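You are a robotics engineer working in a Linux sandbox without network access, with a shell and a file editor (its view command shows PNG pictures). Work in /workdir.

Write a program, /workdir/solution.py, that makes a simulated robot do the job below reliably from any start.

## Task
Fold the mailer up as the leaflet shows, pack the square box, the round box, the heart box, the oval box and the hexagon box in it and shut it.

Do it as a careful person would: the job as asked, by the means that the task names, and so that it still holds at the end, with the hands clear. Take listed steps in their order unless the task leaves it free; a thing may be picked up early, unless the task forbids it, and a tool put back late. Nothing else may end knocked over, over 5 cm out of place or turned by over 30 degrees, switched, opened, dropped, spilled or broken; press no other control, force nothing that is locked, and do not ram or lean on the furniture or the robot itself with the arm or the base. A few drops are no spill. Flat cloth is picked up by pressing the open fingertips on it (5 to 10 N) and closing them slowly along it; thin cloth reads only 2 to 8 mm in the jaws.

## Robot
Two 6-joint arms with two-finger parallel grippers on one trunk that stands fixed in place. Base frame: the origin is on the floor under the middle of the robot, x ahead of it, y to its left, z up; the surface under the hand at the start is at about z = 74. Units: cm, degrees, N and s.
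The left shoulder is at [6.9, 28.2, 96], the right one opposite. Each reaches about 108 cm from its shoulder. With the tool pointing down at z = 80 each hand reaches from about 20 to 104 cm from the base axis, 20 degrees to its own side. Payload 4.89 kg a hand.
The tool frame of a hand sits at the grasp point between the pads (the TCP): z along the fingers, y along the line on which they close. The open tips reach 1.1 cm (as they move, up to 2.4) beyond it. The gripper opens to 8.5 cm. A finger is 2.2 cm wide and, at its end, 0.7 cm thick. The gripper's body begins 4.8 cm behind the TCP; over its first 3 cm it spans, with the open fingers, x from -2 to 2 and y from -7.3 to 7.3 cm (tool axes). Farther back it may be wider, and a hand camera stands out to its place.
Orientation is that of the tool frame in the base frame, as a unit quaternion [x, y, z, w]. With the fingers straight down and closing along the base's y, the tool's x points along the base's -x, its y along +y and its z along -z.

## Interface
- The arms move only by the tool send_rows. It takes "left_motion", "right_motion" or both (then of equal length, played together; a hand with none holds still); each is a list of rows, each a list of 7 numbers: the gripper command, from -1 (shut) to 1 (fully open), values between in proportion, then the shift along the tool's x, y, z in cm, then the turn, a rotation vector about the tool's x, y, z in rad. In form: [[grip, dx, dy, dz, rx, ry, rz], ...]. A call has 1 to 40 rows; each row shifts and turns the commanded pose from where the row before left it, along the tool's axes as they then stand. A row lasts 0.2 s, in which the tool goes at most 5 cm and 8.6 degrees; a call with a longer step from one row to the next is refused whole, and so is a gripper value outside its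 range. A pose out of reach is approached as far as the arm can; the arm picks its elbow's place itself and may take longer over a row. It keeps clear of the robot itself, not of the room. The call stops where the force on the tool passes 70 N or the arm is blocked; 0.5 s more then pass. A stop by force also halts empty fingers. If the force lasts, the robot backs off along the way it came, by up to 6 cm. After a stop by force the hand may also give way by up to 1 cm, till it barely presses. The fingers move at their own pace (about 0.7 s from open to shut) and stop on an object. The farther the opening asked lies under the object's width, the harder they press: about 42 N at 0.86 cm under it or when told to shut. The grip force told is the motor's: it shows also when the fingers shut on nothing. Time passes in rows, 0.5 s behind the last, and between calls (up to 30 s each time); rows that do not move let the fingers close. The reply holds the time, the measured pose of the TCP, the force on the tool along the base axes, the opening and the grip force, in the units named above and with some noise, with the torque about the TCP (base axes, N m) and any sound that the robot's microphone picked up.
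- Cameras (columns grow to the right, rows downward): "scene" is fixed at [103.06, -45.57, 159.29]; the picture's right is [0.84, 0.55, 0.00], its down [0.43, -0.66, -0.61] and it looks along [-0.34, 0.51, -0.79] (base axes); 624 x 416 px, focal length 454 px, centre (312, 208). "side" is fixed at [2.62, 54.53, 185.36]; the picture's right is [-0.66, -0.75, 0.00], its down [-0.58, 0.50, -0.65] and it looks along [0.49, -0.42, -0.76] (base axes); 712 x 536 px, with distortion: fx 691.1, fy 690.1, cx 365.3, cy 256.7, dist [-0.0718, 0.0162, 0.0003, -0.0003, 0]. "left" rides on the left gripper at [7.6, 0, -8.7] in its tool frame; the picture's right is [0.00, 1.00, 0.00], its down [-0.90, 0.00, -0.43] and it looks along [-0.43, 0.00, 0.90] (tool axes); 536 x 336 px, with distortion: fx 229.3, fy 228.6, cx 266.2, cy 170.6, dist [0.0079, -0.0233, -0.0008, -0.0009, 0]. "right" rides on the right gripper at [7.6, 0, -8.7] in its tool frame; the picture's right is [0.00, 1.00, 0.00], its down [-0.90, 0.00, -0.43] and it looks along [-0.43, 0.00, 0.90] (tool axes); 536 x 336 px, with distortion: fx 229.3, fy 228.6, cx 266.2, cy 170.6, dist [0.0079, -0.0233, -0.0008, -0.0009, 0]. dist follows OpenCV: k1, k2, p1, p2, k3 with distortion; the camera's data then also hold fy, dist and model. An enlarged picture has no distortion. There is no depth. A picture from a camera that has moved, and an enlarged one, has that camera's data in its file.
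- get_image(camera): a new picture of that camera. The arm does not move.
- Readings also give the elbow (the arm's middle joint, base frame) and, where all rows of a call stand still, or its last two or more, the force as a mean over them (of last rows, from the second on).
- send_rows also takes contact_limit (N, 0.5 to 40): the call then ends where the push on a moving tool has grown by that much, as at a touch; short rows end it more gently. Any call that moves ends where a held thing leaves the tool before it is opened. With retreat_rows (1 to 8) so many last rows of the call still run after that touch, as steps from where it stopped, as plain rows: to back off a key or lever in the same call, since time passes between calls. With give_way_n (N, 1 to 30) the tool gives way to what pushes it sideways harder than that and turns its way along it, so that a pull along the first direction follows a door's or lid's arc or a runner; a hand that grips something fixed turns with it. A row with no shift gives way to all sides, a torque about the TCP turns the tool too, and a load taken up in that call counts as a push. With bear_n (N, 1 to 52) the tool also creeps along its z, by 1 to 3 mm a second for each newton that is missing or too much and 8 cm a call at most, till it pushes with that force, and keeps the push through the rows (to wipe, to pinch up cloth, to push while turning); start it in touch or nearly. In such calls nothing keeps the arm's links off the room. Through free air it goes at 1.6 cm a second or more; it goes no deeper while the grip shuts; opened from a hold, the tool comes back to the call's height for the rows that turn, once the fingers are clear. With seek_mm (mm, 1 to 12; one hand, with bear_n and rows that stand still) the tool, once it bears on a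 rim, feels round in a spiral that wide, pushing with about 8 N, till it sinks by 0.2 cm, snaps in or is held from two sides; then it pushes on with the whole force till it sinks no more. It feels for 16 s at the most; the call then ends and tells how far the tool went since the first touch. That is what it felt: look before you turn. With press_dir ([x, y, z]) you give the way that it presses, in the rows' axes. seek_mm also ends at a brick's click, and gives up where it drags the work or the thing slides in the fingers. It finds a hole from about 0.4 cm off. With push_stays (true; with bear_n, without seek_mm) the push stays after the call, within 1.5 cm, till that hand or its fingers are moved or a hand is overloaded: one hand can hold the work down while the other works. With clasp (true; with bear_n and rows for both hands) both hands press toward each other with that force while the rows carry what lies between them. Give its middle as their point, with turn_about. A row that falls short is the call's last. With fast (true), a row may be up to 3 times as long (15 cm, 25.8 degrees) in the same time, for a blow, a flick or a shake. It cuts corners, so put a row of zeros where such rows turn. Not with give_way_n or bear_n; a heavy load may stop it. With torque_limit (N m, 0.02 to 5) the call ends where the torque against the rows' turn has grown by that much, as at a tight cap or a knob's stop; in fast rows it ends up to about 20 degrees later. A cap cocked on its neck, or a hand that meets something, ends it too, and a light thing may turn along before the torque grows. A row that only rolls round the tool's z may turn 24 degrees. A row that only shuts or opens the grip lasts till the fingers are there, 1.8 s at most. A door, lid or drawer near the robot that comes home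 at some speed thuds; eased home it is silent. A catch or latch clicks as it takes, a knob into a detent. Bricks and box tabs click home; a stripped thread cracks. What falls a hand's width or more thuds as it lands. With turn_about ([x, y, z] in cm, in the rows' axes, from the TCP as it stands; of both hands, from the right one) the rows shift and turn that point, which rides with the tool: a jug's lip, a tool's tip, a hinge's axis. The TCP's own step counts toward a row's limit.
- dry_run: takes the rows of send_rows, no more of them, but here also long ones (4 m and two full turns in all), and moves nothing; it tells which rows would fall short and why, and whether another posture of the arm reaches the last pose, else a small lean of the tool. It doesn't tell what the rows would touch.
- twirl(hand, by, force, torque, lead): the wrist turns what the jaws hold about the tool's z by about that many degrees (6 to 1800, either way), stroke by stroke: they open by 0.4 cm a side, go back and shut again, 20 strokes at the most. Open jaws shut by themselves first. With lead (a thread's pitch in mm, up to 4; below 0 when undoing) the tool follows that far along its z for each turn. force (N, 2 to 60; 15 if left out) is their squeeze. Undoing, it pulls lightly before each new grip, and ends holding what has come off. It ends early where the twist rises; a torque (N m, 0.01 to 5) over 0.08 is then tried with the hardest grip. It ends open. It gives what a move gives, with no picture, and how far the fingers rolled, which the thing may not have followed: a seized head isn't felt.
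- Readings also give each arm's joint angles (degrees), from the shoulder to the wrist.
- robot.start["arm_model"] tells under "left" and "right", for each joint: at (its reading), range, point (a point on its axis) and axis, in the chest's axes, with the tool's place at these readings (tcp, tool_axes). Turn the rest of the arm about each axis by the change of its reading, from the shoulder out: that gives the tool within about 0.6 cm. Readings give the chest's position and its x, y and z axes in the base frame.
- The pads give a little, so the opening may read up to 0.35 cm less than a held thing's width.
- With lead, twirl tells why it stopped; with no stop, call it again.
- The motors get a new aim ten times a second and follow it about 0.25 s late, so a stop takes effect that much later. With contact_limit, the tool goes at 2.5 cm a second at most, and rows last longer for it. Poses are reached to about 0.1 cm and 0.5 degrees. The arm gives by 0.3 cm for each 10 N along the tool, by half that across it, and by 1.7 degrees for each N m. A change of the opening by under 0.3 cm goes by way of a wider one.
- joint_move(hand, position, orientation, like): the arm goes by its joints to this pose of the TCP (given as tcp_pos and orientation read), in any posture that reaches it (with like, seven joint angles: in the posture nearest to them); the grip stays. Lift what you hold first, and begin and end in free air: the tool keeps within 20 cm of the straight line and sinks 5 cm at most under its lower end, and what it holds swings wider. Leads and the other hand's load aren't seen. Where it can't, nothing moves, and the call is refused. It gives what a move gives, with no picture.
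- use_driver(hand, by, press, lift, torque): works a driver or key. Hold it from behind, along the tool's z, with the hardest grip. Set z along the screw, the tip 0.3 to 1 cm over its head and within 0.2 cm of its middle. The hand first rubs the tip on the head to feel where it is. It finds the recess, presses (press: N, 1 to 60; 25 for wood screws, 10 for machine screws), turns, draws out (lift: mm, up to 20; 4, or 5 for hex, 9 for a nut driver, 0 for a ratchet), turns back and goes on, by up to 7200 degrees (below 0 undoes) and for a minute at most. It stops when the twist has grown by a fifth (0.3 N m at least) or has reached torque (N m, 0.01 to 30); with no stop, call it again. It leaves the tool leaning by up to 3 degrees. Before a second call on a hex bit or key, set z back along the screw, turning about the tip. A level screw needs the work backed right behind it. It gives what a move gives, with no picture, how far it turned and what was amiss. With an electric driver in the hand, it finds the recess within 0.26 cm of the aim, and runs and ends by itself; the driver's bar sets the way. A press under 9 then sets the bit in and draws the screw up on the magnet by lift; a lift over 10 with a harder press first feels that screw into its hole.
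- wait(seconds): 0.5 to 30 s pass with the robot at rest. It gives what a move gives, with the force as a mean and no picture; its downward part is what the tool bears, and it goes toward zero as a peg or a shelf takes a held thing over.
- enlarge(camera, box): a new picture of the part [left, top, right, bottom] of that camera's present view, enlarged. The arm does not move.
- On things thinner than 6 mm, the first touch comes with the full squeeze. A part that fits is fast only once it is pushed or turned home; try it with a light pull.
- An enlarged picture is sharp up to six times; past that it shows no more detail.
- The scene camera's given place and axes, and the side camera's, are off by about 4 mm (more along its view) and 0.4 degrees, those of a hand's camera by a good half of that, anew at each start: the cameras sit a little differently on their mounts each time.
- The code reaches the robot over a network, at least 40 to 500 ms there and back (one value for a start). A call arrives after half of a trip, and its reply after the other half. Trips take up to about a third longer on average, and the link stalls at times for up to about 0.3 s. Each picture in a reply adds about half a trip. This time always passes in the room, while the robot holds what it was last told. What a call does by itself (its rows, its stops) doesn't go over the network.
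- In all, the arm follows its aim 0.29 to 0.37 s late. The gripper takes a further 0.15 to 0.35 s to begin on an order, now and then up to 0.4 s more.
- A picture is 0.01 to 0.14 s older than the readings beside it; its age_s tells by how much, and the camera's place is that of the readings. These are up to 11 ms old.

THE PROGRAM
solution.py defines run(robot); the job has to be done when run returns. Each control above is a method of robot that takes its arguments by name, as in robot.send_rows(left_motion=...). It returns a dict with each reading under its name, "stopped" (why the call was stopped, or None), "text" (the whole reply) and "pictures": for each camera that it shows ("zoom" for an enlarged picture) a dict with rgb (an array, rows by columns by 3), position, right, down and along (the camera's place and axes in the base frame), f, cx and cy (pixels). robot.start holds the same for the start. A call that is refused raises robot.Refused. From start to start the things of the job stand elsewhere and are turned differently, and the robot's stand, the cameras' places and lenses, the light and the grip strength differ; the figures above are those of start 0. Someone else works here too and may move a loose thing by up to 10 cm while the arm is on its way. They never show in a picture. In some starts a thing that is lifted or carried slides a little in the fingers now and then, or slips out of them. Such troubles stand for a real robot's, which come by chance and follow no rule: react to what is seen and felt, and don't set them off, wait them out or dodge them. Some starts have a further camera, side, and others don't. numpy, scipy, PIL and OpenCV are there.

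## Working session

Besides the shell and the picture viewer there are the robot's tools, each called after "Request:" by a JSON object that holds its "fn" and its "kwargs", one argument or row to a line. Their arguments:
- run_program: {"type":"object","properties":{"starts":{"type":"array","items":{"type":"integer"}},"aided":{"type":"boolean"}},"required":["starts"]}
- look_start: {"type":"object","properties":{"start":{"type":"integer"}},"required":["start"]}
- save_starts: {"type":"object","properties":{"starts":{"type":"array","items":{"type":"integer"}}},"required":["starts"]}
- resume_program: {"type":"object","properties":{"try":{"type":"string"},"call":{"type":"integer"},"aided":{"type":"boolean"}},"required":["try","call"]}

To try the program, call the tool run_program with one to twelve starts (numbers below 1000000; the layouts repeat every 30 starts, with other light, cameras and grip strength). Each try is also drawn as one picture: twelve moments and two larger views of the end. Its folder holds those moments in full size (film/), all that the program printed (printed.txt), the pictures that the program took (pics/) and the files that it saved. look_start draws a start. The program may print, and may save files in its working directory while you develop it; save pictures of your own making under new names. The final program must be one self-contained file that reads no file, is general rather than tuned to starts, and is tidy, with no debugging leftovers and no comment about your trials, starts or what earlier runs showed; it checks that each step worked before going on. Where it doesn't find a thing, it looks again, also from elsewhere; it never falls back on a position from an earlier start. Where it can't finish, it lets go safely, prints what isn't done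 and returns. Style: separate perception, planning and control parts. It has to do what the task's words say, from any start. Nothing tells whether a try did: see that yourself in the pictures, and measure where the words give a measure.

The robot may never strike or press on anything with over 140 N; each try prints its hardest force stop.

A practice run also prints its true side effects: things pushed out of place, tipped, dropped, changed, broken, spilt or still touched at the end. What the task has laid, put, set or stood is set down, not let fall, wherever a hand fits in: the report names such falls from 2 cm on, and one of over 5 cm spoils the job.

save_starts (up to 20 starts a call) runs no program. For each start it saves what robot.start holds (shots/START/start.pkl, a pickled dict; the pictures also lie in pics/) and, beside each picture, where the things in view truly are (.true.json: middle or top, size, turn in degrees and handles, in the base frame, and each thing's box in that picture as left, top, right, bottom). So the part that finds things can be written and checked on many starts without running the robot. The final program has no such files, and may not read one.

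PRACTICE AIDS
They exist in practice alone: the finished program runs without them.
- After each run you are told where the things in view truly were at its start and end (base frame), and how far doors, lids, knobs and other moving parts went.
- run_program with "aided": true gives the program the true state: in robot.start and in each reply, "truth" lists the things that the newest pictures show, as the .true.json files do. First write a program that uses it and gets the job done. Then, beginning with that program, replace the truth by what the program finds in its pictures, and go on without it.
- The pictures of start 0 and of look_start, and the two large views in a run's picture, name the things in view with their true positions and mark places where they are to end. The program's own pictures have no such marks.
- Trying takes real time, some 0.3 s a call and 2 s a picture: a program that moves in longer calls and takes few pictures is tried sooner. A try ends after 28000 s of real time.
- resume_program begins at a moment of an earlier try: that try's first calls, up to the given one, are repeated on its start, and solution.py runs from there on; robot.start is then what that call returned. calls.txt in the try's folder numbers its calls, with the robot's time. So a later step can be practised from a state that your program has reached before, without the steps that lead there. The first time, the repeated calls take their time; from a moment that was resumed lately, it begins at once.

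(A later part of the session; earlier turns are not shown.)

```bash
cd /workdir && cat src/b_perception.py | head -420
```

```text
# =============================================================================
# Perception
# =============================================================================

FINGERS_IN_VIEW = np.array([    # what the open gripper hides of its camera's picture
    (0, 294), (28, 270), (86, 264), (136, 214), (158, 199), (186, 197), (197, 208), (197, 246), (174, 300),
    (218, 311), (314, 311), (358, 300), (335, 246), (337, 200), (372, 197), (392, 211), (448, 266),
    (506, 272), (536, 305), (536, 336), (0, 336)], np.int32)
MOUNT_SPREAD = vec(0.25, 0.25, 0.35, 0.25, 0.25, 0.25)     # how far off a hand camera may sit


class Camera:
    """What is learnt about one camera: its colour cast and the error of its mount."""

    def __init__(self, name):
        self.name = name
        self.gain = None
        self.mount = np.zeros(6)

    def balance(self, rgb):
        if self.gain is None:
            low, high = rgb.min(-1), rgb.max(-1)
            pale = (low > 0.7 * high) & (high < 252)
            white = rgb[pale & (low >= np.percentile(low[pale], 90))].mean(0)
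            self.gain = (white.mean() / white).astype(np.float32)
        return rgb * self.gain


class View:
    """One picture, freed of distortion and colour cast."""

    def __init__(self, camera, picture, jaws_open=True):
        self.camera = camera
        self.given_place = vec(*picture['position'])
        self.given_axes = np.array([picture['right'], picture['down'], picture['along']], float)
        self.focal = vec(picture['f'], picture.get('fy', picture['f']))
        self.centre = vec(picture['cx'], picture['cy'])
        rgb = np.asarray(picture['rgb'], np.float32)
        valid = np.ones(rgb.shape[:2], np.float32)
        cv2.fillPoly(valid, [FINGERS_IN_VIEW if jaws_open else cv2.convexHull(FINGERS_IN_VIEW)], 0)
        if picture.get('dist') is not None:
            lens = np.diag([*self.focal, 1.])
            lens[:2, 2] = self.centre
            rgb, valid = (cv2.undistort(image, lens, vec(*picture['dist'])) for image in (rgb, valid))
        self.valid = valid > 0.99
        self.rgb = rgb = camera.balance(cv2.GaussianBlur(rgb, (0, 0), 0.7))
        self.whiteness = rgb.min(-1) - 1.5 * np.ptp(rgb, axis=-1)
        self.hue, self.saturation, self.value = cv2.split(cv2.cvtColor(rgb, cv2.COLOR_RGB2HSV))
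        self.card = self.valid & (self.saturation < 0.13) & (self.value > 45)
        self.wood = (np.abs(self.hue - 32) < 6.5) & (self.saturation < 0.62 - self.value / 1250)
        self.mat = self.coloured(212, 22, 0.13)

    def coloured(self, hue, hue_range, saturation):
        return (self.valid & ~self.wood & (np.abs(wrap(self.hue - hue)) < hue_range)
                & (self.saturation > saturation) & (self.value > 15))

    def pose(self):
        mount = self.camera.mount
        tilt = Rotation.from_rotvec(mount[3:], degrees=True).as_matrix()
        return self.given_place + mount[:3] @ self.given_axes, tilt @ self.given_axes

    def project(self, points):
        place, axes = self.pose()
        seen = (points - place) @ axes.T
        return seen[..., :2] / np.maximum(seen[..., 2:], 0.5) * self.focal + self.centre

    def on_level(self, pixels, z):
        """Where the rays of these pixels meet the level z."""
        place, axes = self.pose()
        rays = (pixels - self.centre) / self.focal @ axes[:2] + axes[2]
        return place + rays * (z - place[2]) / np.minimum(rays[..., 2:], -1e-3)

    def paint(self, polygons):
        """Mask of the pixels that these polygons in the room cover."""
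        mask = np.zeros(self.valid.shape, np.uint8)
        for polygon in polygons:
            cv2.fillPoly(mask, [np.round(self.project(polygon) * 16).astype(np.int32)], 1, shift=4)
        return mask > 0


def sample(image, pixels, order=0):
    return map_coordinates(image.astype(np.float32), [pixels[..., 1], pixels[..., 0]], order=order)


class TableMap:
    """The table seen from straight above, put together from several views."""

    CELL = 0.5
    CORNER = vec(40, -80)
    SIZE = (180, 320)
    RIM = 2.0       # bare wood around the mat

    def __init__(self, views):
        cells = np.stack(np.indices(self.SIZE), -1)
        self.xy = cells * self.CELL + self.CORNER
        points = np.dstack([self.xy, np.full(self.SIZE, TABLE)])
        self.seen, self.card, self.mat = (
            sum(sample(getattr(view, layer), view.project(points)) for view in views)
            for layer in ('valid', 'card', 'mat'))
        mat = cv2.morphologyEx((self.mat > 0.6 * self.seen).astype(np.uint8), cv2.MORPH_OPEN, np.ones((5, 5)))
        count, labels, stats, _ = cv2.connectedComponentsWithStats(mat)
        wide = [i for i in range(1, count) if stats[i, cv2.CC_STAT_AREA] * self.CELL ** 2 > 300]
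        if not wide:
            raise Failure('the table is not in view')
        mat = np.isin(labels, wide)
        hull = cv2.convexHull(cv2.findNonZero(mat.astype(np.uint8)))
        self.top = cv2.fillConvexPoly(np.zeros(self.SIZE, np.uint8), hull, 1) > 0
        self.edge = self._near_edge(mat)
        self.leaflet_distance = None

    def _near_edge(self, mat):
        """The x of the table's edge that faces the robot."""
        columns = np.flatnonzero(mat.any(0))
        first = mat.argmax(0)[columns]
        first = first[np.abs(first - np.percentile(first, 25, method='lower')) <= 2]
        return self.CORNER[0] + (first.mean() - 0.5) * self.CELL - self.RIM

    def paint(self, polygons):
        mask = np.zeros(self.SIZE, np.uint8)
        for polygon in polygons:
            cells = (polygon[:, :2] - self.CORNER) / self.CELL
            cv2.fillPoly(mask, [np.round(cells[:, ::-1] * 16).astype(np.int32)], 1, shift=4)
        return mask > 0

    def distance(self, mask):
        """Map of the distance to the nearest cell of a mask."""
        return distance_transform_edt(~mask) * self.CELL if mask.any() else np.full(self.SIZE, 99.)

    def read(self, layer, points):
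        cells = (np.asarray(points)[..., :2] - self.CORNER) / self.CELL
        values = map_coordinates(layer.astype(float), cells.reshape(-1, 2).T, order=1, mode='nearest')
        return values.reshape(cells.shape[:-1])

    def mark_leaflet(self, frame):
        """Whatever else is white on the table is the leaflet on its stand."""
        away = self.distance(self.paint(panel_polygons(frame))) > 1.5
        white = self.top & away & (self.card > 0) & (self.mat == 0)
        white = cv2.morphologyEx(white.astype(np.uint8), cv2.MORPH_OPEN, np.ones((3, 3)))
        self.leaflet_distance = self.distance(cv2.morphologyEx(white, cv2.MORPH_CLOSE, np.ones((15, 15))) > 0)

    def find_blank(self):
        """Rough frame of the flat mailer: the place and turn at which its outline fits best."""
        share = (2 * self.card - self.seen) / np.maximum(self.seen, 1)
        half, spot = 56, self.CORNER + 56 * self.CELL
        share = np.pad(share.astype(np.float32), half)
        best = (0.6, None)
        for yaw in range(-90, 270, 3):
            offset = turn(Z, yaw)[:2] @ BLANK_MIDDLE
            inside = self.paint(panel_polygons(Frame(*(spot - offset), yaw)))[:2 * half, :2 * half]
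            depth = distance_transform_edt(inside)
            band = inside & (depth < 6)
            ring = ~inside & (distance_transform_edt(~inside) < 4)
            pattern = (band / band.sum() - ring / ring.sum()) / 2
            scores = cv2.matchTemplate(share, pattern.astype(np.float32), cv2.TM_CCORR)
            cell = np.unravel_index(scores.argmax(), scores.shape)
            if scores[cell] > best[0]:
                mirrored = yaw > 90
                place = self.CORNER + vec(*cell) * self.CELL - offset
                best = scores[cell], Frame(*place, yaw - 180 * mirrored, mirrored)
        return best[1]


def _edge_points(outline, spacing):
    """Points along a panel's edges, with the edges' directions and outward normals."""
    points, tangents = [], []
    for a, b in zip(outline, np.roll(outline, -1, 0)):
        count = int(np.linalg.norm(b - a) / spacing)
        for i in range(1, count):
            points.append(a + (b - a) * i / count)
            tangents.append(unit(b - a))
    points, tangents = solid(points), solid(tangents)
    sense = np.sign(cv2.contourArea(outline.astype(np.float32), oriented=True))
    return points, tangents, sense * np.cross(tangents, Z)


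EDGES = {name: _edge_points(thing.outline, 0.1 if name in BOXES else 0.4) for name, thing in {**PANELS, **BOXES}.items()}


def _face(view, pose):
    """Offset from a panel's middle plane to the face that the camera sees."""
    axes, origin = pose
    return np.sign((view.pose()[0] - origin) @ axes[:, 2]) * CARD / 2 * Z


def silhouette(view, frame, angles):
    polygons = []
    for name, pose in panel_poses(frame, angles).items():
        polygons.append((solid(PANELS[name].outline) + _face(view, pose)) @ pose[0].T + pose[1])
    return cv2.morphologyEx(view.paint(polygons).astype(np.uint8), cv2.MORPH_CLOSE, np.ones((5, 5))) > 0


def _outline(view, frame, angles):
    """For each panel, its points on the mailer's silhouette, with their pixels and outward normals."""
    cover = silhouette(view, frame, angles)
    for name, pose in panel_poses(frame, angles).items():
        flat, tangents, outward = EDGES[name]
        flat = flat + _face(view, pose)
        pixels, ahead, beyond = (view.project(p @ pose[0].T + pose[1])
                                 for p in (flat, flat + 0.1 * tangents, flat + 0.1 * outward))
        normals = (ahead - pixels)[:, ::-1] * (1, -1)
        normals /= np.linalg.norm(normals, axis=1, keepdims=True) + 1e-9
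        normals *= np.sign(((beyond - pixels) * normals).sum(1, keepdims=True))
        free = (sample(cover, pixels + 2.5 * normals) == 0) & (sample(cover, pixels + 5 * normals) == 0)
        if free.any():
            yield name, flat[free], pixels[free], normals[free]


def _match_edges(view, frame, angles, reach):
    """Pair points of the mailer's silhouette with the card's edges in the picture."""
    steps = np.arange(-reach - 1, reach + 1.25, 0.5)
    for name, flat, pixels, normals in _outline(view, frame, angles):
        lines = pixels[:, None] + steps[:, None] * normals[:, None]
        profile = sample(view.whiteness, lines, 1)
        drop = profile[:, :-2] - profile[:, 2:]
        inside, outside = (sample(view.saturation, lines[:, 1:-1] + way * normals[:, None], 1) for way in (-2, 3))
        strength = (inside < 0.22) * np.clip(8 * (outside - inside), 0, 1) * drop / (np.abs(profile[:, :-2]) + 40)
        peak = steps[1:-1][(strength * (1 - 0.3 * np.abs(steps[1:-1]) / reach)).argmax(1)]
        weights = np.maximum(drop, 0) ** 2 * (np.abs(steps[1:-1] - peak[:, None]) <= 2)
        offsets = weights @ steps[1:-1] / (weights.sum(1) + 1e-9)
        found = sample(view.valid, lines).all(1) & (strength.max(1) > 0.07)
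        if found.any():
            yield view, name, flat[found], normals[found], (pixels + offsets[:, None] * normals)[found]


def agreement(views, frame, angles):
    """The share of the silhouette that parts mailer from mat (upright or level edges, whichever is less)."""
    hits, checked = np.zeros(2), np.zeros(2)
    for view in views:
        for _, _, pixels, normals in _outline(view, frame, angles):
            inner, outer = pixels - 4 * normals, pixels + 5 * normals
            telling = sample(view.valid, inner) * sample(view.mat | view.card, outer)
            checked += telling @ normals ** 2
            hits += telling * (sample(view.mat, outer) > sample(view.mat, inner)) @ normals ** 2
    return np.min(hits / np.maximum(checked, 15))


def fit_mailer(views, frame, angles, free=(), calibrate=False):
    """Fit the mailer's place, the free hinges and, if asked, the cameras' mounts to the views.

    Returns the frame, the angles and how well they agree with the views.
    """
    cameras = list({view.camera.name: view.camera for view in views}.values()) if calibrate else []
    first = np.r_[frame.pose, [angles[name] for name in free], *[camera.mount for camera in cameras]]
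    prior = np.r_[first[:3 + len(free)], np.zeros(6 * len(cameras))]
    spread = np.r_[3, 3, 10, [3] * len(free), np.tile(MOUNT_SPREAD / 4, len(cameras))]

    def unpack(values):
        for camera, mount in zip(cameras, values[3 + len(free):].reshape(-1, 6)):
            camera.mount = mount.copy()
        return frame.at(values[:3]), {**angles, **dict(zip(free, values[3:]))}

    def gaps(values, matches):
        poses = panel_poses(*unpack(values))
        return np.concatenate([[]] + [
            ((view.project(flat @ poses[name][0].T + poses[name][1]) - pixels) * normals).sum(1)
            for view, name, flat, normals, pixels in matches])

    values = first
    for reach in (12, 8, 4, 3):
        matches = [match for view in views for match in _match_edges(view, *unpack(values), reach)]
        scale = reach / 4

        def errors(trial):
            gap = gaps(trial, matches) / scale
            return np.r_[scale * np.sign(gap) * np.sqrt(np.log1p(gap ** 2)), (trial - prior) / spread]

        values = least_squares(errors, values, max_nfev=12).x
    return *unpack(values), agreement(views, *unpack(values))


def coverage(views, frame, angles):
    """The pixels of card that the silhouette covers, less all others that it covers."""
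    covers = [silhouette(view, frame, angles) for view in views]
    return sum(2 * (cover & view.card).sum() - (cover & view.valid).sum() for view, cover in zip(views, covers))


def rough_frame(views, frame, angles):
    """The frame, not far from this one, at which the silhouette covers the card best."""
    for shifts, turns in ((range(-12, 13, 2), (0,)), ((-1, 0, 1), range(-30, 31, 5)), ((-1, 0, 1), (-2, 0, 2))):
        frame = max((frame.at(frame.pose + change) for change in product(shifts, shifts, turns)),
                    key=lambda frame: coverage(views, frame, angles))
    return frame


def rough_angles(views, frame, angles, name):
    """The angles, with one hinge set so that the silhouette covers the card best."""
    def score(state):
        return coverage(views, frame, {**angles, **state}) - 0.3 * abs(state[name] - angles.get(name, 0))

    if name == 'front wall':
        states = FRONT_FLAT, FRONT_CREASED, FRONT_RAISED, FRONT_SPRUNG, FRONT_LOCKED
    elif name.endswith('ear'):      # it shows only while it sticks out; folded in, it is white on white
        states = [{name: angle} for angle in (*range(-40, 0, 5), 80)]
    else:
        states = [{name: angle} for angle in range(0, 115, 5)]
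    return {**angles, **max(states, key=score)}


def mismatch(view, frame, angles, table):
    """The share of the band along the mailer's outline that shows the wrong thing."""
    cover = silhouette(view, frame, angles)
    inside, outside = distance_transform_edt(cover), distance_transform_edt(~cover)
    inner, outer = (view.valid & (12 < depth) & (depth < 30) for depth in (inside, outside))
    outer &= view.on_level(np.dstack(np.indices(cover.shape)[::-1]), TABLE)[..., 0] > table.edge
    return ((inner & view.mat).sum() + (outer & view.card).sum()) / max((inner | outer).sum(), 1)


COMPASS = _arc(0, 1, 0, 352, 45).T      # a blob is compared with a box by its extent in these directions


def _blobs(view, name, table):
    """Contours of the patches on the table that have the box's colour and about its size."""
    shape = BOXES[name]
    mask = view.coloured(shape.hue, shape.hue_range, shape.saturation)
    ground = view.on_level(np.c_[columns, rows], TABLE)
    mask[rows, columns] = table.read(table.distance(table.top), ground) < table.RIM - 0.5 + 2 * (shape.hue < 90)
    mask = cv2.morphologyEx(mask.astype(np.uint8), cv2.MORPH_OPEN, np.ones((3, 3)))
    mask = cv2.morphologyEx(mask, cv2.MORPH_CLOSE, np.ones((5, 5)))
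    return [contour[:, 0] for contour in cv2.findContours(mask, cv2.RETR_EXTERNAL, cv2.CHAIN_APPROX_SIMPLE)[0]
            if 7 < cv2.contourArea(view.on_level(contour[:, 0], TABLE + 1.5)[:, :2].astype(np.float32)) < 70]


def _overshoot(view, blob, corners):
    return (view.project(corners) @ COMPASS).max(0) - (blob @ COMPASS).max(0)


def _overlap(view, blob, corners):
    model, seen = (cv2.convexHull(points.astype(np.float32)) for points in (view.project(corners), blob))
    shared = cv2.intersectConvexConvex(model, seen)[0]
    return shared / (cv2.contourArea(model) + cv2.contourArea(seen) - shared)


def find_box(view, name, table, floor=0.):
    """How well the box shows in this view as one that stands (0 to 1), and its x, y and turn."""
    def corners(box):
        return box_corners(name, standing(name, box, floor))

    def refined(blob, yaw):
        def gaps(values):
            return np.r_[_overshoot(view, blob, corners(values)) - values[3], values[3]]

        middle = view.on_level(blob.mean(0), TABLE + floor + BOXES[name].height / 2)
        return least_squares(gaps, [*middle[:2], yaw, 0], loss='soft_l1', x_scale=(1, 1, 20, 5), max_nfev=8)

    best = 0, None
    for blob in _blobs(view, name, table):
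        box = min((refined(blob, yaw) for yaw in range(0, BOXES[name].period, 30)), key=lambda fit: fit.cost).x[:3]
        best = max(best, (_overlap(view, blob, corners(box)), box), key=lambda result: result[0])
    return best


def _lines(view, body, curves):
    """How much each of some parallel curves on a box stands out in colour from the others."""
    pixels = view.project(np.array(curves) @ body.axes.T + body.middle)
    colours = np.stack([sample(channel, pixels, 1) for channel in cv2.split(view.rgb)], -1)
    ground = np.median(colours, axis=0)
    return np.median(np.linalg.norm(colours - ground, axis=-1) / np.linalg.norm(ground, axis=-1), axis=1)


def _right_way_round(views, name, body):
    """A box's top bears a gold line, and the seam of its lid is nearer to the top than to the bottom."""
    (ring, _, outward), height, up = EDGES[name], BOXES[name].height, body.axes[2]
    if abs(up[2]) > 0.6:
        curves = [scale * ring + np.sign(up[2]) * height / 2 * Z for scale in np.linspace(0.6, 0.86, 9)]
        return (np.median([_lines(view, body, curves).max() for view in views]) > 0.025) == (up[2] > 0)
    curves = [ring[outward @ up > 0.5] + part * height * Z for part in np.linspace(-0.27, 0.27, 14)]
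    return sum(_lines(view, body, curves) for view in views).argmax() >= 7


def find_body(views, name, table):
    """How well the box shows in these views from several sides (0 to 1), and how it lies."""
    seen = [(view, max(blobs, key=cv2.contourArea)) for view in views if (blobs := _blobs(view, name, table))]
    if len(seen) < 2:
        return 0, None

    def body(values):
        return Body(values[:3], Rotation.from_rotvec(values[3:6]).as_matrix())

    def gaps(values):
        corners = box_corners(name, body(values))
        gap = np.concatenate([_overshoot(view, blob, corners) for view, blob in seen]) - values[6]
        return np.r_[np.where(gap > 0, np.sqrt(np.log1p(gap ** 2)), gap), 3 * values[6]]    # walls may hide a part

    middle = least_squares(lambda point: np.concatenate([view.project(point) - blob.mean(0) for view, blob in seen]),
                           seen[0][0].on_level(seen[0][1].mean(0), TABLE + 2)).x
    turns = [Rotation.from_euler('ZXZ', angles, degrees=True).as_rotvec()
             for angles in product(range(0, 360, 30), (0, 45, 90), range(0, BOXES[name].period, 30))]
    guesses = sorted((np.r_[middle, rotation, 0] for rotation in np.unique(np.round(turns, 3), axis=0)),
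                     key=lambda values: np.sum(gaps(values) ** 2))
    found = body(min((least_squares(gaps, guess, loss='soft_l1', max_nfev=20) for guess in guesses[:16]),
                     key=lambda fit: fit.cost).x)
    if not _right_way_round([view for view, _ in seen], name, found):
        found = Body(found.middle, found.axes @ turn([*BOXES[name].outline[0], 0], 180))
    return np.percentile([_overlap(view, blob, box_corners(name, found)) for view, blob in seen], 75), found
```

```bash
cd /workdir && cat src/c_planning.py src/d_control.py
```

```text
# =============================================================================
# Planning
# =============================================================================

HANDS = ('left', 'right')
SIDE = {'left': 1, 'right': -1}
SHUT, OPEN = 0., 8.5
TIP = 2.39          # how far the shut fingertips reach beyond the TCP
FINGER = 1.1        # half the width of a finger
HOVER = 7           # from this far off, a box is looked at before it is grasped
SQUEEZE = 0.6       # the jaws are told this much less than a box's width; a full grip may crush it

# What is left out of a pose stays as it was.
Pose = namedtuple('Pose', 'place axes opening', defaults=(None, None, None))
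# A hold is a way to take a box.  Before it lets go, the tool leans back by `swing` and turns by one of `spins`.
Hold = namedtuple('Hold', 'point width closing lean cost swing spins', defaults=(0, (0,)))
Grasp = namedtuple('Grasp', 'hand pose hold span rotation foot')
Posture = namedtuple('Posture', 'stretch bearing roll wrist')

# Place of each box in the mailer, and the direction in which the jaws hold it there.
CELLS = {
    'square box': (5.35, -2.4, Y), 'oval box': (-0.1, -2.7, Y), 'round box': (-5.6, -2.4, Y),
    'heart box': (1.2, 3.0, X), 'hexagon box': (-4.9, 2.9, X),
}
FREE_CELL = (5.6, 3.8)


def tip_length(opening):
    """The fingers swing on links, so their tips draw back as they open."""
    return TIP + 5.715 * (np.sqrt(1 - (opening / 11.43 - 0.105) ** 2) - cosd(6))


def heading(direction):
    return np.degrees(np.arctan2(direction[1], direction[0]))


def tool_axes(camera, lean=0, toward=None):
    """Axes of a tool that points down with its camera on one side and its wrist leaning over."""
    x = unit([*camera[:2], 0])
    tilt = turn(np.cross(Z, x if toward is None else [*toward[:2], 0]), lean)
    return tilt @ np.c_[x, np.cross(-Z, x), -Z]


def raised(pose, height):
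    return pose._replace(place=pose.place + height * Z)


def backed(pose, distance):
    return pose._replace(place=pose.place - distance * pose.axes[:, 2])


class Tool:
    """One way of holding the fingers in a frame, and the point of them that does the work.

    That point is the middle of the tips' lowest edge; with `lead`, of the edge that faces that way.
    """

    def __init__(self, frame, camera, lean=0, toward=None, lead=None):
        self.frame = frame
        self.local_axes = tool_axes(camera, lean, toward)
        x, _, z = (frame.axes @ self.local_axes).T
        self.axes = np.c_[x, np.cross(z, x), z]
        self.contact = np.r_[-np.sign(self.axes[2, :2].round(2)) * (FINGER, 0.75), TIP]
        if lead is not None:
            self.contact[0] = FINGER * np.sign(self.direction(lead)[0])

    def direction(self, local):
        """A direction of the frame in the tool's axes."""
        return self.frame.axes @ local @ self.axes

    def at(self, point, opening=None, contact=None):
        contact = self.contact if contact is None else contact
        return Pose(self.frame.world(point) - self.axes @ contact, self.axes, opening)

    def point(self, pose):
        return self.frame.local(pose.place + pose.axes @ self.contact)


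def arm_base(hand):
    return vec(6, 42 * SIDE[hand], 96)


def posture(hand, pose):
    """How far the arm is stretched at this pose, where it points and how far its last joint is rolled."""
    x, _, z = pose.axes.T
    flange = pose.place - 24.2 * z - arm_base(hand)
    bearing = heading(flange) + SIDE[hand] * np.degrees(np.arcsin(13.4 / np.hypot(*flange[:2])))
    ahead, across = vec(cosd(bearing), sind(bearing), 0), vec(-sind(bearing), cosd(bearing), 0)
    link = unit(np.cross(z, across))
    wrist = flange - 10 * link
    roll = np.degrees(np.arctan2(np.cross(link, x) @ z, -link @ x))
    return Posture(np.hypot(wrist @ ahead, wrist[2]), bearing, roll, wrist + arm_base(hand))


def reachable(hand, pose, stretch=80.4):
    arm = posture(hand, pose)
    return arm.stretch < stretch and abs(arm.roll) < 168


def within_reach(hand, pose):
    """The pose, drawn toward the arm's base as far as need be."""
    inward = unit((arm_base(hand) - pose.place) * (1, 1, 0))
    while posture(hand, pose).stretch > 79:
        pose = pose._replace(place=pose.place + inward)
    return pose


def route(hand, start, goal, height, table):
    """Poses that lead up to a height, across and down, clear of the leaflet and the wrist's stop."""
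    def lifted(pose):
        return raised(pose, max(0, TABLE + height - (pose.place + TIP * pose.axes[:, 2])[2]))

    first, last = lifted(start), lifted(goal)
    middle = (first.place + last.place) / 2
    if table is not None:
        room = table.read(table.leaflet_distance, np.linspace(first.place, last.place, 20))
        if room.min() < min(room[0] - 0.5, room[-1] - 0.5, 10):
            near, far = sorted((first.place, last.place), key=lambda place: place[0])
            middle[:2] = near[0], far[1]
    swing = Rotation.from_matrix(first.axes.T @ last.axes)
    halfway = Rotation.from_rotvec(swing.as_rotvec() / 2).as_matrix()
    rolled = [arm.bearing + arm.roll for arm in (posture(hand, first), posture(hand, last))]
    if abs(rolled[1] - rolled[0]) > 150:
        halfway = halfway @ turn(Z, wrap(heading(-(first.axes @ halfway)[:, 0]) - np.mean(rolled)))
    return [first, Pose(middle, first.axes @ halfway, goal.opening), last, goal]


class Obstacles:
    """What stands on the table, as footprints with heights."""

    def __init__(self, table, frame, angles, boxes):
        self.table = table
        walls = table.paint([panel for panel in panel_polygons(frame, angles) if panel[:, 2].max() > TABLE + 1])
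        others = table.paint([Frame(*box).world(solid(BOXES[name].outline)) for name, box in boxes.items()])
        self.layers = [(table.distance(walls), WALL + CARD), (table.distance(others), 3 + CARD),
                       (table.leaflet_distance, 30)]

    def clearance(self, hand, pose, closed=None):
        """Smallest gap between these things and the gripper, taken as a set of balls, as it closes so far."""
        half, tip = pose.opening / 2, tip_length(pose.opening)
        fingers = [(x, s * (y + 0.4), tip - back, 0.45) for x, s, y, back in product(
            (-0.7, 0.7), (-1, 1), np.linspace(half, closed / 2, 4) if closed else [half], (0.4, 2))]
        balls = np.array([
            *fingers, *[(0, s * (half / 2 + 2.2), -3, 1.2) for s in (-1, 1)],
            *[(0, s * 5.2, -6.4, 2.1) for s in (-1, 1)],
            (8, 0, -9.7, 2.4), (-4, 0, -10, 2.2), (0, 0, -14, 4.4), (0, 0, -24, 4.6)])
        points = np.r_[balls[:, :3] @ pose.axes.T + pose.place, [posture(hand, pose).wrist]]
        radii, heights = np.r_[balls[:, 3], 5.5], points[:, 2] - TABLE
        gaps = [np.hypot(self.table.read(distance, points), np.maximum(heights - top, 0)) - radii
                for distance, top in self.layers]
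        return min(np.min(gaps), (heights - radii)[len(fingers):].min())

    def room(self, points):
        return np.min([self.table.read(distance, points) for distance, _ in self.layers], axis=0)


def standing_holds(name, box, leans, skews=(0,)):
    shape = BOXES[name]
    return [Hold(Frame(*box).world([*grip.point, shape.height - 0.9]), grip.width,
                 box[2] + grip.angle + flip + skew, lean, abs(lean) / 10 + abs(skew) / 8)
            for grip, flip, lean, skew in product(shape.grips, (0, 180), leans, skews)]


def righting_holds(name, body):
    """Holds that turn a box toward standing, and as a second choice those that only get it out."""
    top = body.axes[:, 2]
    tilt = np.degrees(np.arccos(top[2]))
    if 15 < tilt < 165:
        ways = [(heading(top) - 90, min(tilt - 15, 80), 0), (heading(top) - 90, 0, 10), (heading(top), 0, 10)]
    else:
        closings = [heading(body.axes @ turn(Z, grip.angle) @ X) for grip in BOXES[name].grips]
        ways = [(closing, 80 * (tilt > 90), 0) for closing in closings] + [(closing, 0, 10) for closing in closings]
    holds = []
    for (closing, swing, cost), sense, extra in product(ways, (1, -1), (0, -10, 10)):
        across = turn(Z, closing) @ X
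        extent = (box_corners(name, body) - body.middle) @ across
        point = body.middle + (extent.max() + extent.min()) / 2 * across + 0.4 * top * (1 if tilt < 135 else -1)
        holds.append(Hold(point, np.ptp(extent), closing + 90 * (1 - sense), sense * (swing / 2 + extra),
                          cost + abs(extra) / 10, sense * swing, (0, 90, -90, 180) if swing else (90, -90, 0)))
    return holds


def make_grasp(hand, name, body, hold):
    """`foot` is the point that comes to rest on the table under the box's middle, after the rotation."""
    camera = turn(Z, hold.closing) @ Y
    axes, corners = tool_axes(camera, hold.lean), box_corners(name, body) - body.middle
    rotation = tool_axes(camera, hold.lean - hold.swing) @ axes.T
    pads = vec(*hold.point[:2], max(hold.point[2], TABLE + 1.7 + 0.5 * abs(sind(hold.lean))))
    span = np.ptp(corners @ axes[:, 1])
    pose = Pose(pads - axes[:, 2] * (tip_length(hold.width) - 1), axes, span)
    return Grasp(hand, pose, hold, span, rotation, body.middle + (corners @ rotation[2]).min() * rotation[2])


def carried(grasp, place, spin):
    """The pose at which the held box rests at a place, spun by an angle."""
    rotation = turn(Z, spin) @ grasp.rotation
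    return Pose(place + rotation @ (grasp.pose.place - grasp.foot), rotation @ grasp.pose.axes, grasp.hold.width + 0.7)


def ranked_grasps(name, body, holds, obstacles):
    """The grasps that the arms can make, the best first."""
    found = []
    for hand, hold in product(HANDS, holds):
        grasp = make_grasp(hand, name, body, hold)
        if not (reachable(hand, grasp.pose, 81.2) and reachable(hand, backed(grasp.pose, HOVER), 82)):
            continue
        arm = posture(hand, grasp.pose)
        for margin in (2.2, 1.0):
            pose = grasp.pose._replace(opening=grasp.span + margin)
            gap = obstacles.clearance(hand, pose, hold.width - SQUEEZE)
            if gap > -0.2:
                found.append((hold.cost + abs(arm.roll) / 150 - margin - 4 * min(gap, 0.8) + arm.stretch / 20
                              + 2 * max(arm.stretch - 79.5, 0), grasp._replace(pose=pose)))
            if gap > 0.8:
                break
    return [grasp for _, grasp in sorted(found, key=lambda item: item[0])]


def cell_pose(grasp, name, frame, obstacles):
    """The pose that puts the held box in its cell, if there is one."""
    x, y, closing = CELLS[name]
    poses = [carried(grasp, frame.world([x, y, CARD]), heading(frame.axes @ closing) + flip - grasp.hold.closing)
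             for flip in (0, 180)]
    poses = [pose for pose in poses
             if reachable(grasp.hand, pose) and obstacles.clearance(grasp.hand, pose) > -0.5]
    return min(poses, key=lambda pose: abs(posture(grasp.hand, pose).roll), default=None)


def parking_pose(grasp, table, keep_clear, boxes, obstacles):
    """The pose that sets the held box down on a free spot close by, well within the arm's reach."""
    base = arm_base(grasp.hand)[:2]
    reach = np.linalg.norm(table.xy - base, axis=-1)
    free = (table.distance(~table.top) > 3) & (table.distance(keep_clear) > 7.5) & (reach < 84)
    free &= table.leaflet_distance > 10
    for box in boxes.values():
        free &= np.linalg.norm(table.xy - box[:2], axis=-1) > 9
    spots = table.xy[::3, ::3][free[::3, ::3]]
    spots = sorted(spots, key=lambda spot: np.linalg.norm(spot - grasp.foot[:2]))
    for spot, spin in product(spots, grasp.hold.spins):
        pose = carried(grasp, vec(*spot, TABLE), spin + heading(spot - base) - heading(grasp.foot[:2] - base))
        if reachable(grasp.hand, pose) and obstacles.clearance(grasp.hand, pose) > 0.4:
            return pose
    return None


def way_out(frame, place, obstacles):
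    """A spot at which to hold the mailer down, and a shift in line with it that frees a box at this place."""
    spots = [vec(x, -6.8, WALL + CARD / 2) if place[1] > 0 else vec(x, 17, CARD) for x in (-6, -3, 0, 3, 6)]
    ways = [(spot, length * unit((spot - place) * (1, 1, 0))) for spot, length in product(spots, (3.5, -3.5))]
    return max(ways, key=lambda way: obstacles.room(frame.world(place + np.outer((0.3, 0.6, 1), way[1]))).sum())


def poses_around(hand, place, obstacles):
    """Poses from which a hand's camera sees what lies under a place, from up to four sides."""
    for camera in _arc(0, 1, 45, 315, 4):
        for distance in (4, 9, 14):
            pose = within_reach(hand, Pose(place + (*distance * camera, 0), tool_axes(camera), OPEN))
            if reachable(hand, pose) and obstacles.clearance(hand, pose) > 2:
                yield pose
                break


def work_place(table, frame):
    """Where both arms reach all round the mailer; its near side juts out over the table's edge."""
    return frame.at((min(table.edge + 9.5, 75), 8.5 if frame.mirrored else -8.5, 0))


def cage(frame, diagonal, z=0., gap=0.):
    """Poses of the front and the lid hand with a fingertip in each of two opposite corners of the blank."""
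    poses = []
    for across, along, (x, y) in ((diagonal, -1, (8.82, -12.2)), (-diagonal, 1, (LID_X, 23.7))):
        tool = Tool(frame, -X, 6 * (across > 0), lead=-across * X)
        poses.append(tool.at((across * (x + gap), y + along * (0.75 + gap), z), SHUT))
    return poses


def swept_area(table, start, goal):
    """What the mailer and the fingers in its corners pass over on the way."""
    hull = solid([(-12, -15), (12, -15), (11.5, 26), (-11.5, 26)])
    frames = [start.at(pose) for pose in np.linspace(start.pose, goal.pose, 12)]
    return table.paint([polygon for frame in frames for polygon in [frame.world(hull), *panel_polygons(frame)]])


# =============================================================================
# Control
# =============================================================================

class Hitch(Failure):
    """Something went amiss that a new look and a new try may mend."""


class Blocked(Hitch):
    """The fingers cannot get to where they should."""


class Arms:
    """Turns poses into rows, and keeps track of the poses that the robot was told."""

    MAX_ROWS = 40

    def __init__(self, robot):
        self.robot = robot
        self.reading = robot.start
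        self.aims = {hand: self.measured(hand) for hand in HANDS}
        self.clicks = 0
        self.carrying = None    # the grasp, while a box is in a hand

    def measured(self, hand):
        axes = Rotation.from_quat(self.reading[hand + '_orientation']).as_matrix()
        return Pose(vec(*self.reading[hand + '_tcp_pos']), axes, self.reading[hand + '_opening'])

    def force(self, hand):
        return vec(*self.reading[hand + '_wrist_force'])

    def resync(self, hand):
        self.aims[hand] = self.measured(hand)._replace(opening=self.aims[hand].opening)

    def _interpolate(self, hand, way, step, swing):
        poses, last = [], self.aims[hand]
        for pose in way:
            pose = Pose(*(old if new is None else new for old, new in zip(last, pose)))
            shift = pose.place - last.place
            rotation = Rotation.from_matrix(last.axes.T @ pose.axes).as_rotvec(degrees=True)
            count = int(np.ceil(max(np.linalg.norm(shift) / step, np.linalg.norm(rotation) / swing, 0.1) - 1e-6))
            for part in np.arange(1, count + 1) / count:
                axes = last.axes @ Rotation.from_rotvec(rotation * part, degrees=True).as_matrix()
                poses.append(Pose(last.place + shift * part, axes, pose.opening))
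            last = pose
        return poses

    def _row(self, hand, pose):
        last, self.aims[hand] = self.aims[hand], pose
        row = np.r_[np.clip(2 * pose.opening / OPEN - 1, -1, 1), (pose.place - last.place) @ last.axes,
                    Rotation.from_matrix(last.axes.T @ pose.axes).as_rotvec()]
        return row.round(7).tolist()

    def move(self, ways, step=4., swing=8., rest=0, touch=None):
        """Lead hands through their poses; True if a touch ended it."""
        paths = {hand: self._interpolate(hand, way, step, swing) for hand, way in ways.items()}
        count = max(map(len, paths.values())) + rest
        options = {'contact_limit': touch} if touch else {}
        for first in range(0, count, self.MAX_ROWS):
            span = range(first, min(first + self.MAX_ROWS, count))
            rows = {hand + '_motion': [self._row(hand, path[min(i, len(path) - 1)]) for i in span]
                    for hand, path in paths.items()}
            self.reading = self.robot.send_rows(**rows, **options)
            self.clicks += sum(line.count('click') for line in self.reading['text'].splitlines()
                               if line.startswith('heard'))
            stopped = self.reading['stopped']
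            if not stopped:
                continue
            told = {hand: paths.get(hand, [self.aims[hand]]) for hand in HANDS}
            for hand in HANDS:
                self.resync(hand)
            if 'held thing' in stopped and not self.carrying:
                # Only card has sprung out of the jaws: both hands take up again what they were doing.
                done = first + int(re.search(r'row (\d+)', stopped)[1])
                return self.move({hand: path[min(done, len(path) - 1):] for hand, path in told.items()},
                                 step, swing, rest, touch)
            if touch and 'held thing' not in stopped:
                return True
            raise Hitch(stopped)
        late = self._late(ways)
        if late:
            self.reading = self.robot.wait(seconds=0.8)
            late = self._late(late)
        for hand in late:
            self.resync(hand)
        if late:
            raise Hitch(f'the {late[0]} hand fell short of its aim')
        return False

    def _late(self, hands):
        """Those hands that are farther from their aims than the force on them explains."""
        return [hand for hand in hands if np.linalg.norm(self.measured(hand).place - self.aims[hand].place)
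                > 1.2 + np.linalg.norm(self.force(hand)) / 12]


class Hand:
    """One gripper with its camera."""

    def __init__(self, arms, name):
        self.arms, self.name = arms, name
        self.camera = Camera(name)
        self.table = None

    @property
    def aim(self):
        return self.arms.aims[self.name]

    @property
    def pose(self):
        return self.arms.measured(self.name)

    @property
    def force(self):
        return self.arms.force(self.name)

    @property
    def holding(self):
        return self.pose.opening - self.aim.opening > SQUEEZE / 3

    def move(self, *way, **options):
        return self.arms.move({self.name: way}, **options)

    def route(self, goal, height=9):
        return route(self.name, self.aim, goal, height, self.table)

    def travel(self, goal, height=9, **options):
        return self.move(*self.route(goal, height), **options)

    def jaws(self, opening):
        return self.move(Pose(opening=opening))

    def grip(self, widest, narrowest):
        """Close in steps on a box, which may turn in the jaws as they do."""
        while widest > narrowest:
            self.jaws(widest - SQUEEZE)
            widest = self.pose.opening
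            if widest - self.aim.opening > 0.65 * SQUEEZE:
                return True
        return False

    def pause(self, seconds):
        self.move(Pose(), rest=int(5 * seconds))

    def trim(self):
        """In free air, take out what the tool lacks of its aim."""
        goal = self.aim
        self.move(Pose(), rest=1)
        self.arms.resync(self.name)
        self.move(goal, rest=1)

    def lower(self, pose):
        """Come down gently where nothing should be in the way."""
        if self.move(pose, step=0.5, touch=7):
            raise Blocked('something is in the way of the fingers')

    def press(self, tool, spot, force, level=CARD):
        """Hold the card down at a spot, with no push to any side."""
        self.travel(tool.at((*spot, 6), SHUT))
        self.lower(tool.at((*spot, level + 1)))
        self.move(tool.at((*spot, level - force / 50)), step=0.7, rest=2)
        for _ in range(4):
            excess = self.force - force * Z
            if abs(excess[2]) < 0.15 * force and np.hypot(*excess[:2]) < 4:
                break
            self.move(Pose(self.aim.place + excess / (50, 50, 33)), rest=2)

    def look(self):
        picture = self.arms.robot.get_image(camera=self.name)['pictures'][self.name]
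        return View(self.camera, picture, self.pose.opening > OPEN - 0.3)


def travel_together(goals, height=9):
    arms = next(iter(goals)).arms
    arms.move({hand.name: hand.route(goal, height) for hand, goal in goals.items()}, rest=1)


def pry(hand, tool, hinge, outward, depth, push, angle):
    """Lift a flat panel by the friction of a fingertip on its edge, which leaves a gap under it."""
    def at(r, z):
        return tool.at(hinge + outward * r + Z * z, SHUT)

    def felt():
        return hand.force @ tool.frame.axes @ outward, hand.force[2], tool.point(hand.pose)[2]

    hand.travel(at(depth + 0.7, 5))
    hand.lower(at(depth + 0.7, 1))
    for push in push + np.arange(3) * 2:
        r, z = depth + 0.7, -0.2
        for _ in range(3):
            hand.move(at(r, z), step=0.5, rest=2)
            _, down, height = felt()
            if down > 3.5 or height < -0.25:
                break
            z -= (6 - down) / 30
        r = depth - 0.3
        for _ in range(6):
            hand.move(at(r, z), step=0.4, rest=2)
            inward, down, height = felt()
            if abs(inward - push) < 2.5 and down < 5.5 and (down > 1.5 or height < -0.1):
                break
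            r += np.clip((inward - push) / 28, -0.4, 0.4)
            z += np.clip((down - 4) / 30, -0.15, 0.15) * (height > -0.25)
        arm = depth - 0.5
        hand.move(*[at(r - arm + arm * cosd(a), z + arm * sind(a)) for a in np.linspace(0, angle + 4, 8)[1:]],
                  step=0.7, rest=2)
        caught = felt()[0] > 3
        hand.move(at(depth + 0.5, arm * sind(angle)), at(depth + 0.5, 1), step=1.5)
        hand.move(at(depth + 0.5, 0.2), step=0.4)
        if caught:
            return
    raise Hitch('the edge of the card slips off the fingertip')


def fold(hand, tool, hinge, outward, depth, angle, seconds):
    """Slide under a raised panel, bend it over to an angle and hold it there, so that the crease sets."""
    def at(r, z):
        return tool.at(hinge + outward * (r - 0.2) + Z * z, SHUT)

    def on_face(a):
        return at((depth - 0.8) * cosd(a) + 0.15 * sind(a), 0.15 + (depth - 0.8) * sind(a) - 0.15 * cosd(a))

    ramp = ((22, 0.2), (35, 0.27 * depth), (45, 0.44 * depth), (55, 0.58 * depth), (70, 0.68 * depth))
    hand.move(*[at(depth * cosd(a) + 0.15 * sind(a), z) for a, z in ramp],
              *map(on_face, np.linspace(90, angle, int(abs(angle - 90) / 8) + 2)), step=0.6)
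    hand.pause(seconds + 0.5)
    hand.move(*map(on_face, np.linspace(angle, 90, 4)), at(0.6 * depth, depth - 0.6),
              at(0.6 * depth + 0.5, depth + 2), step=1.5)
```

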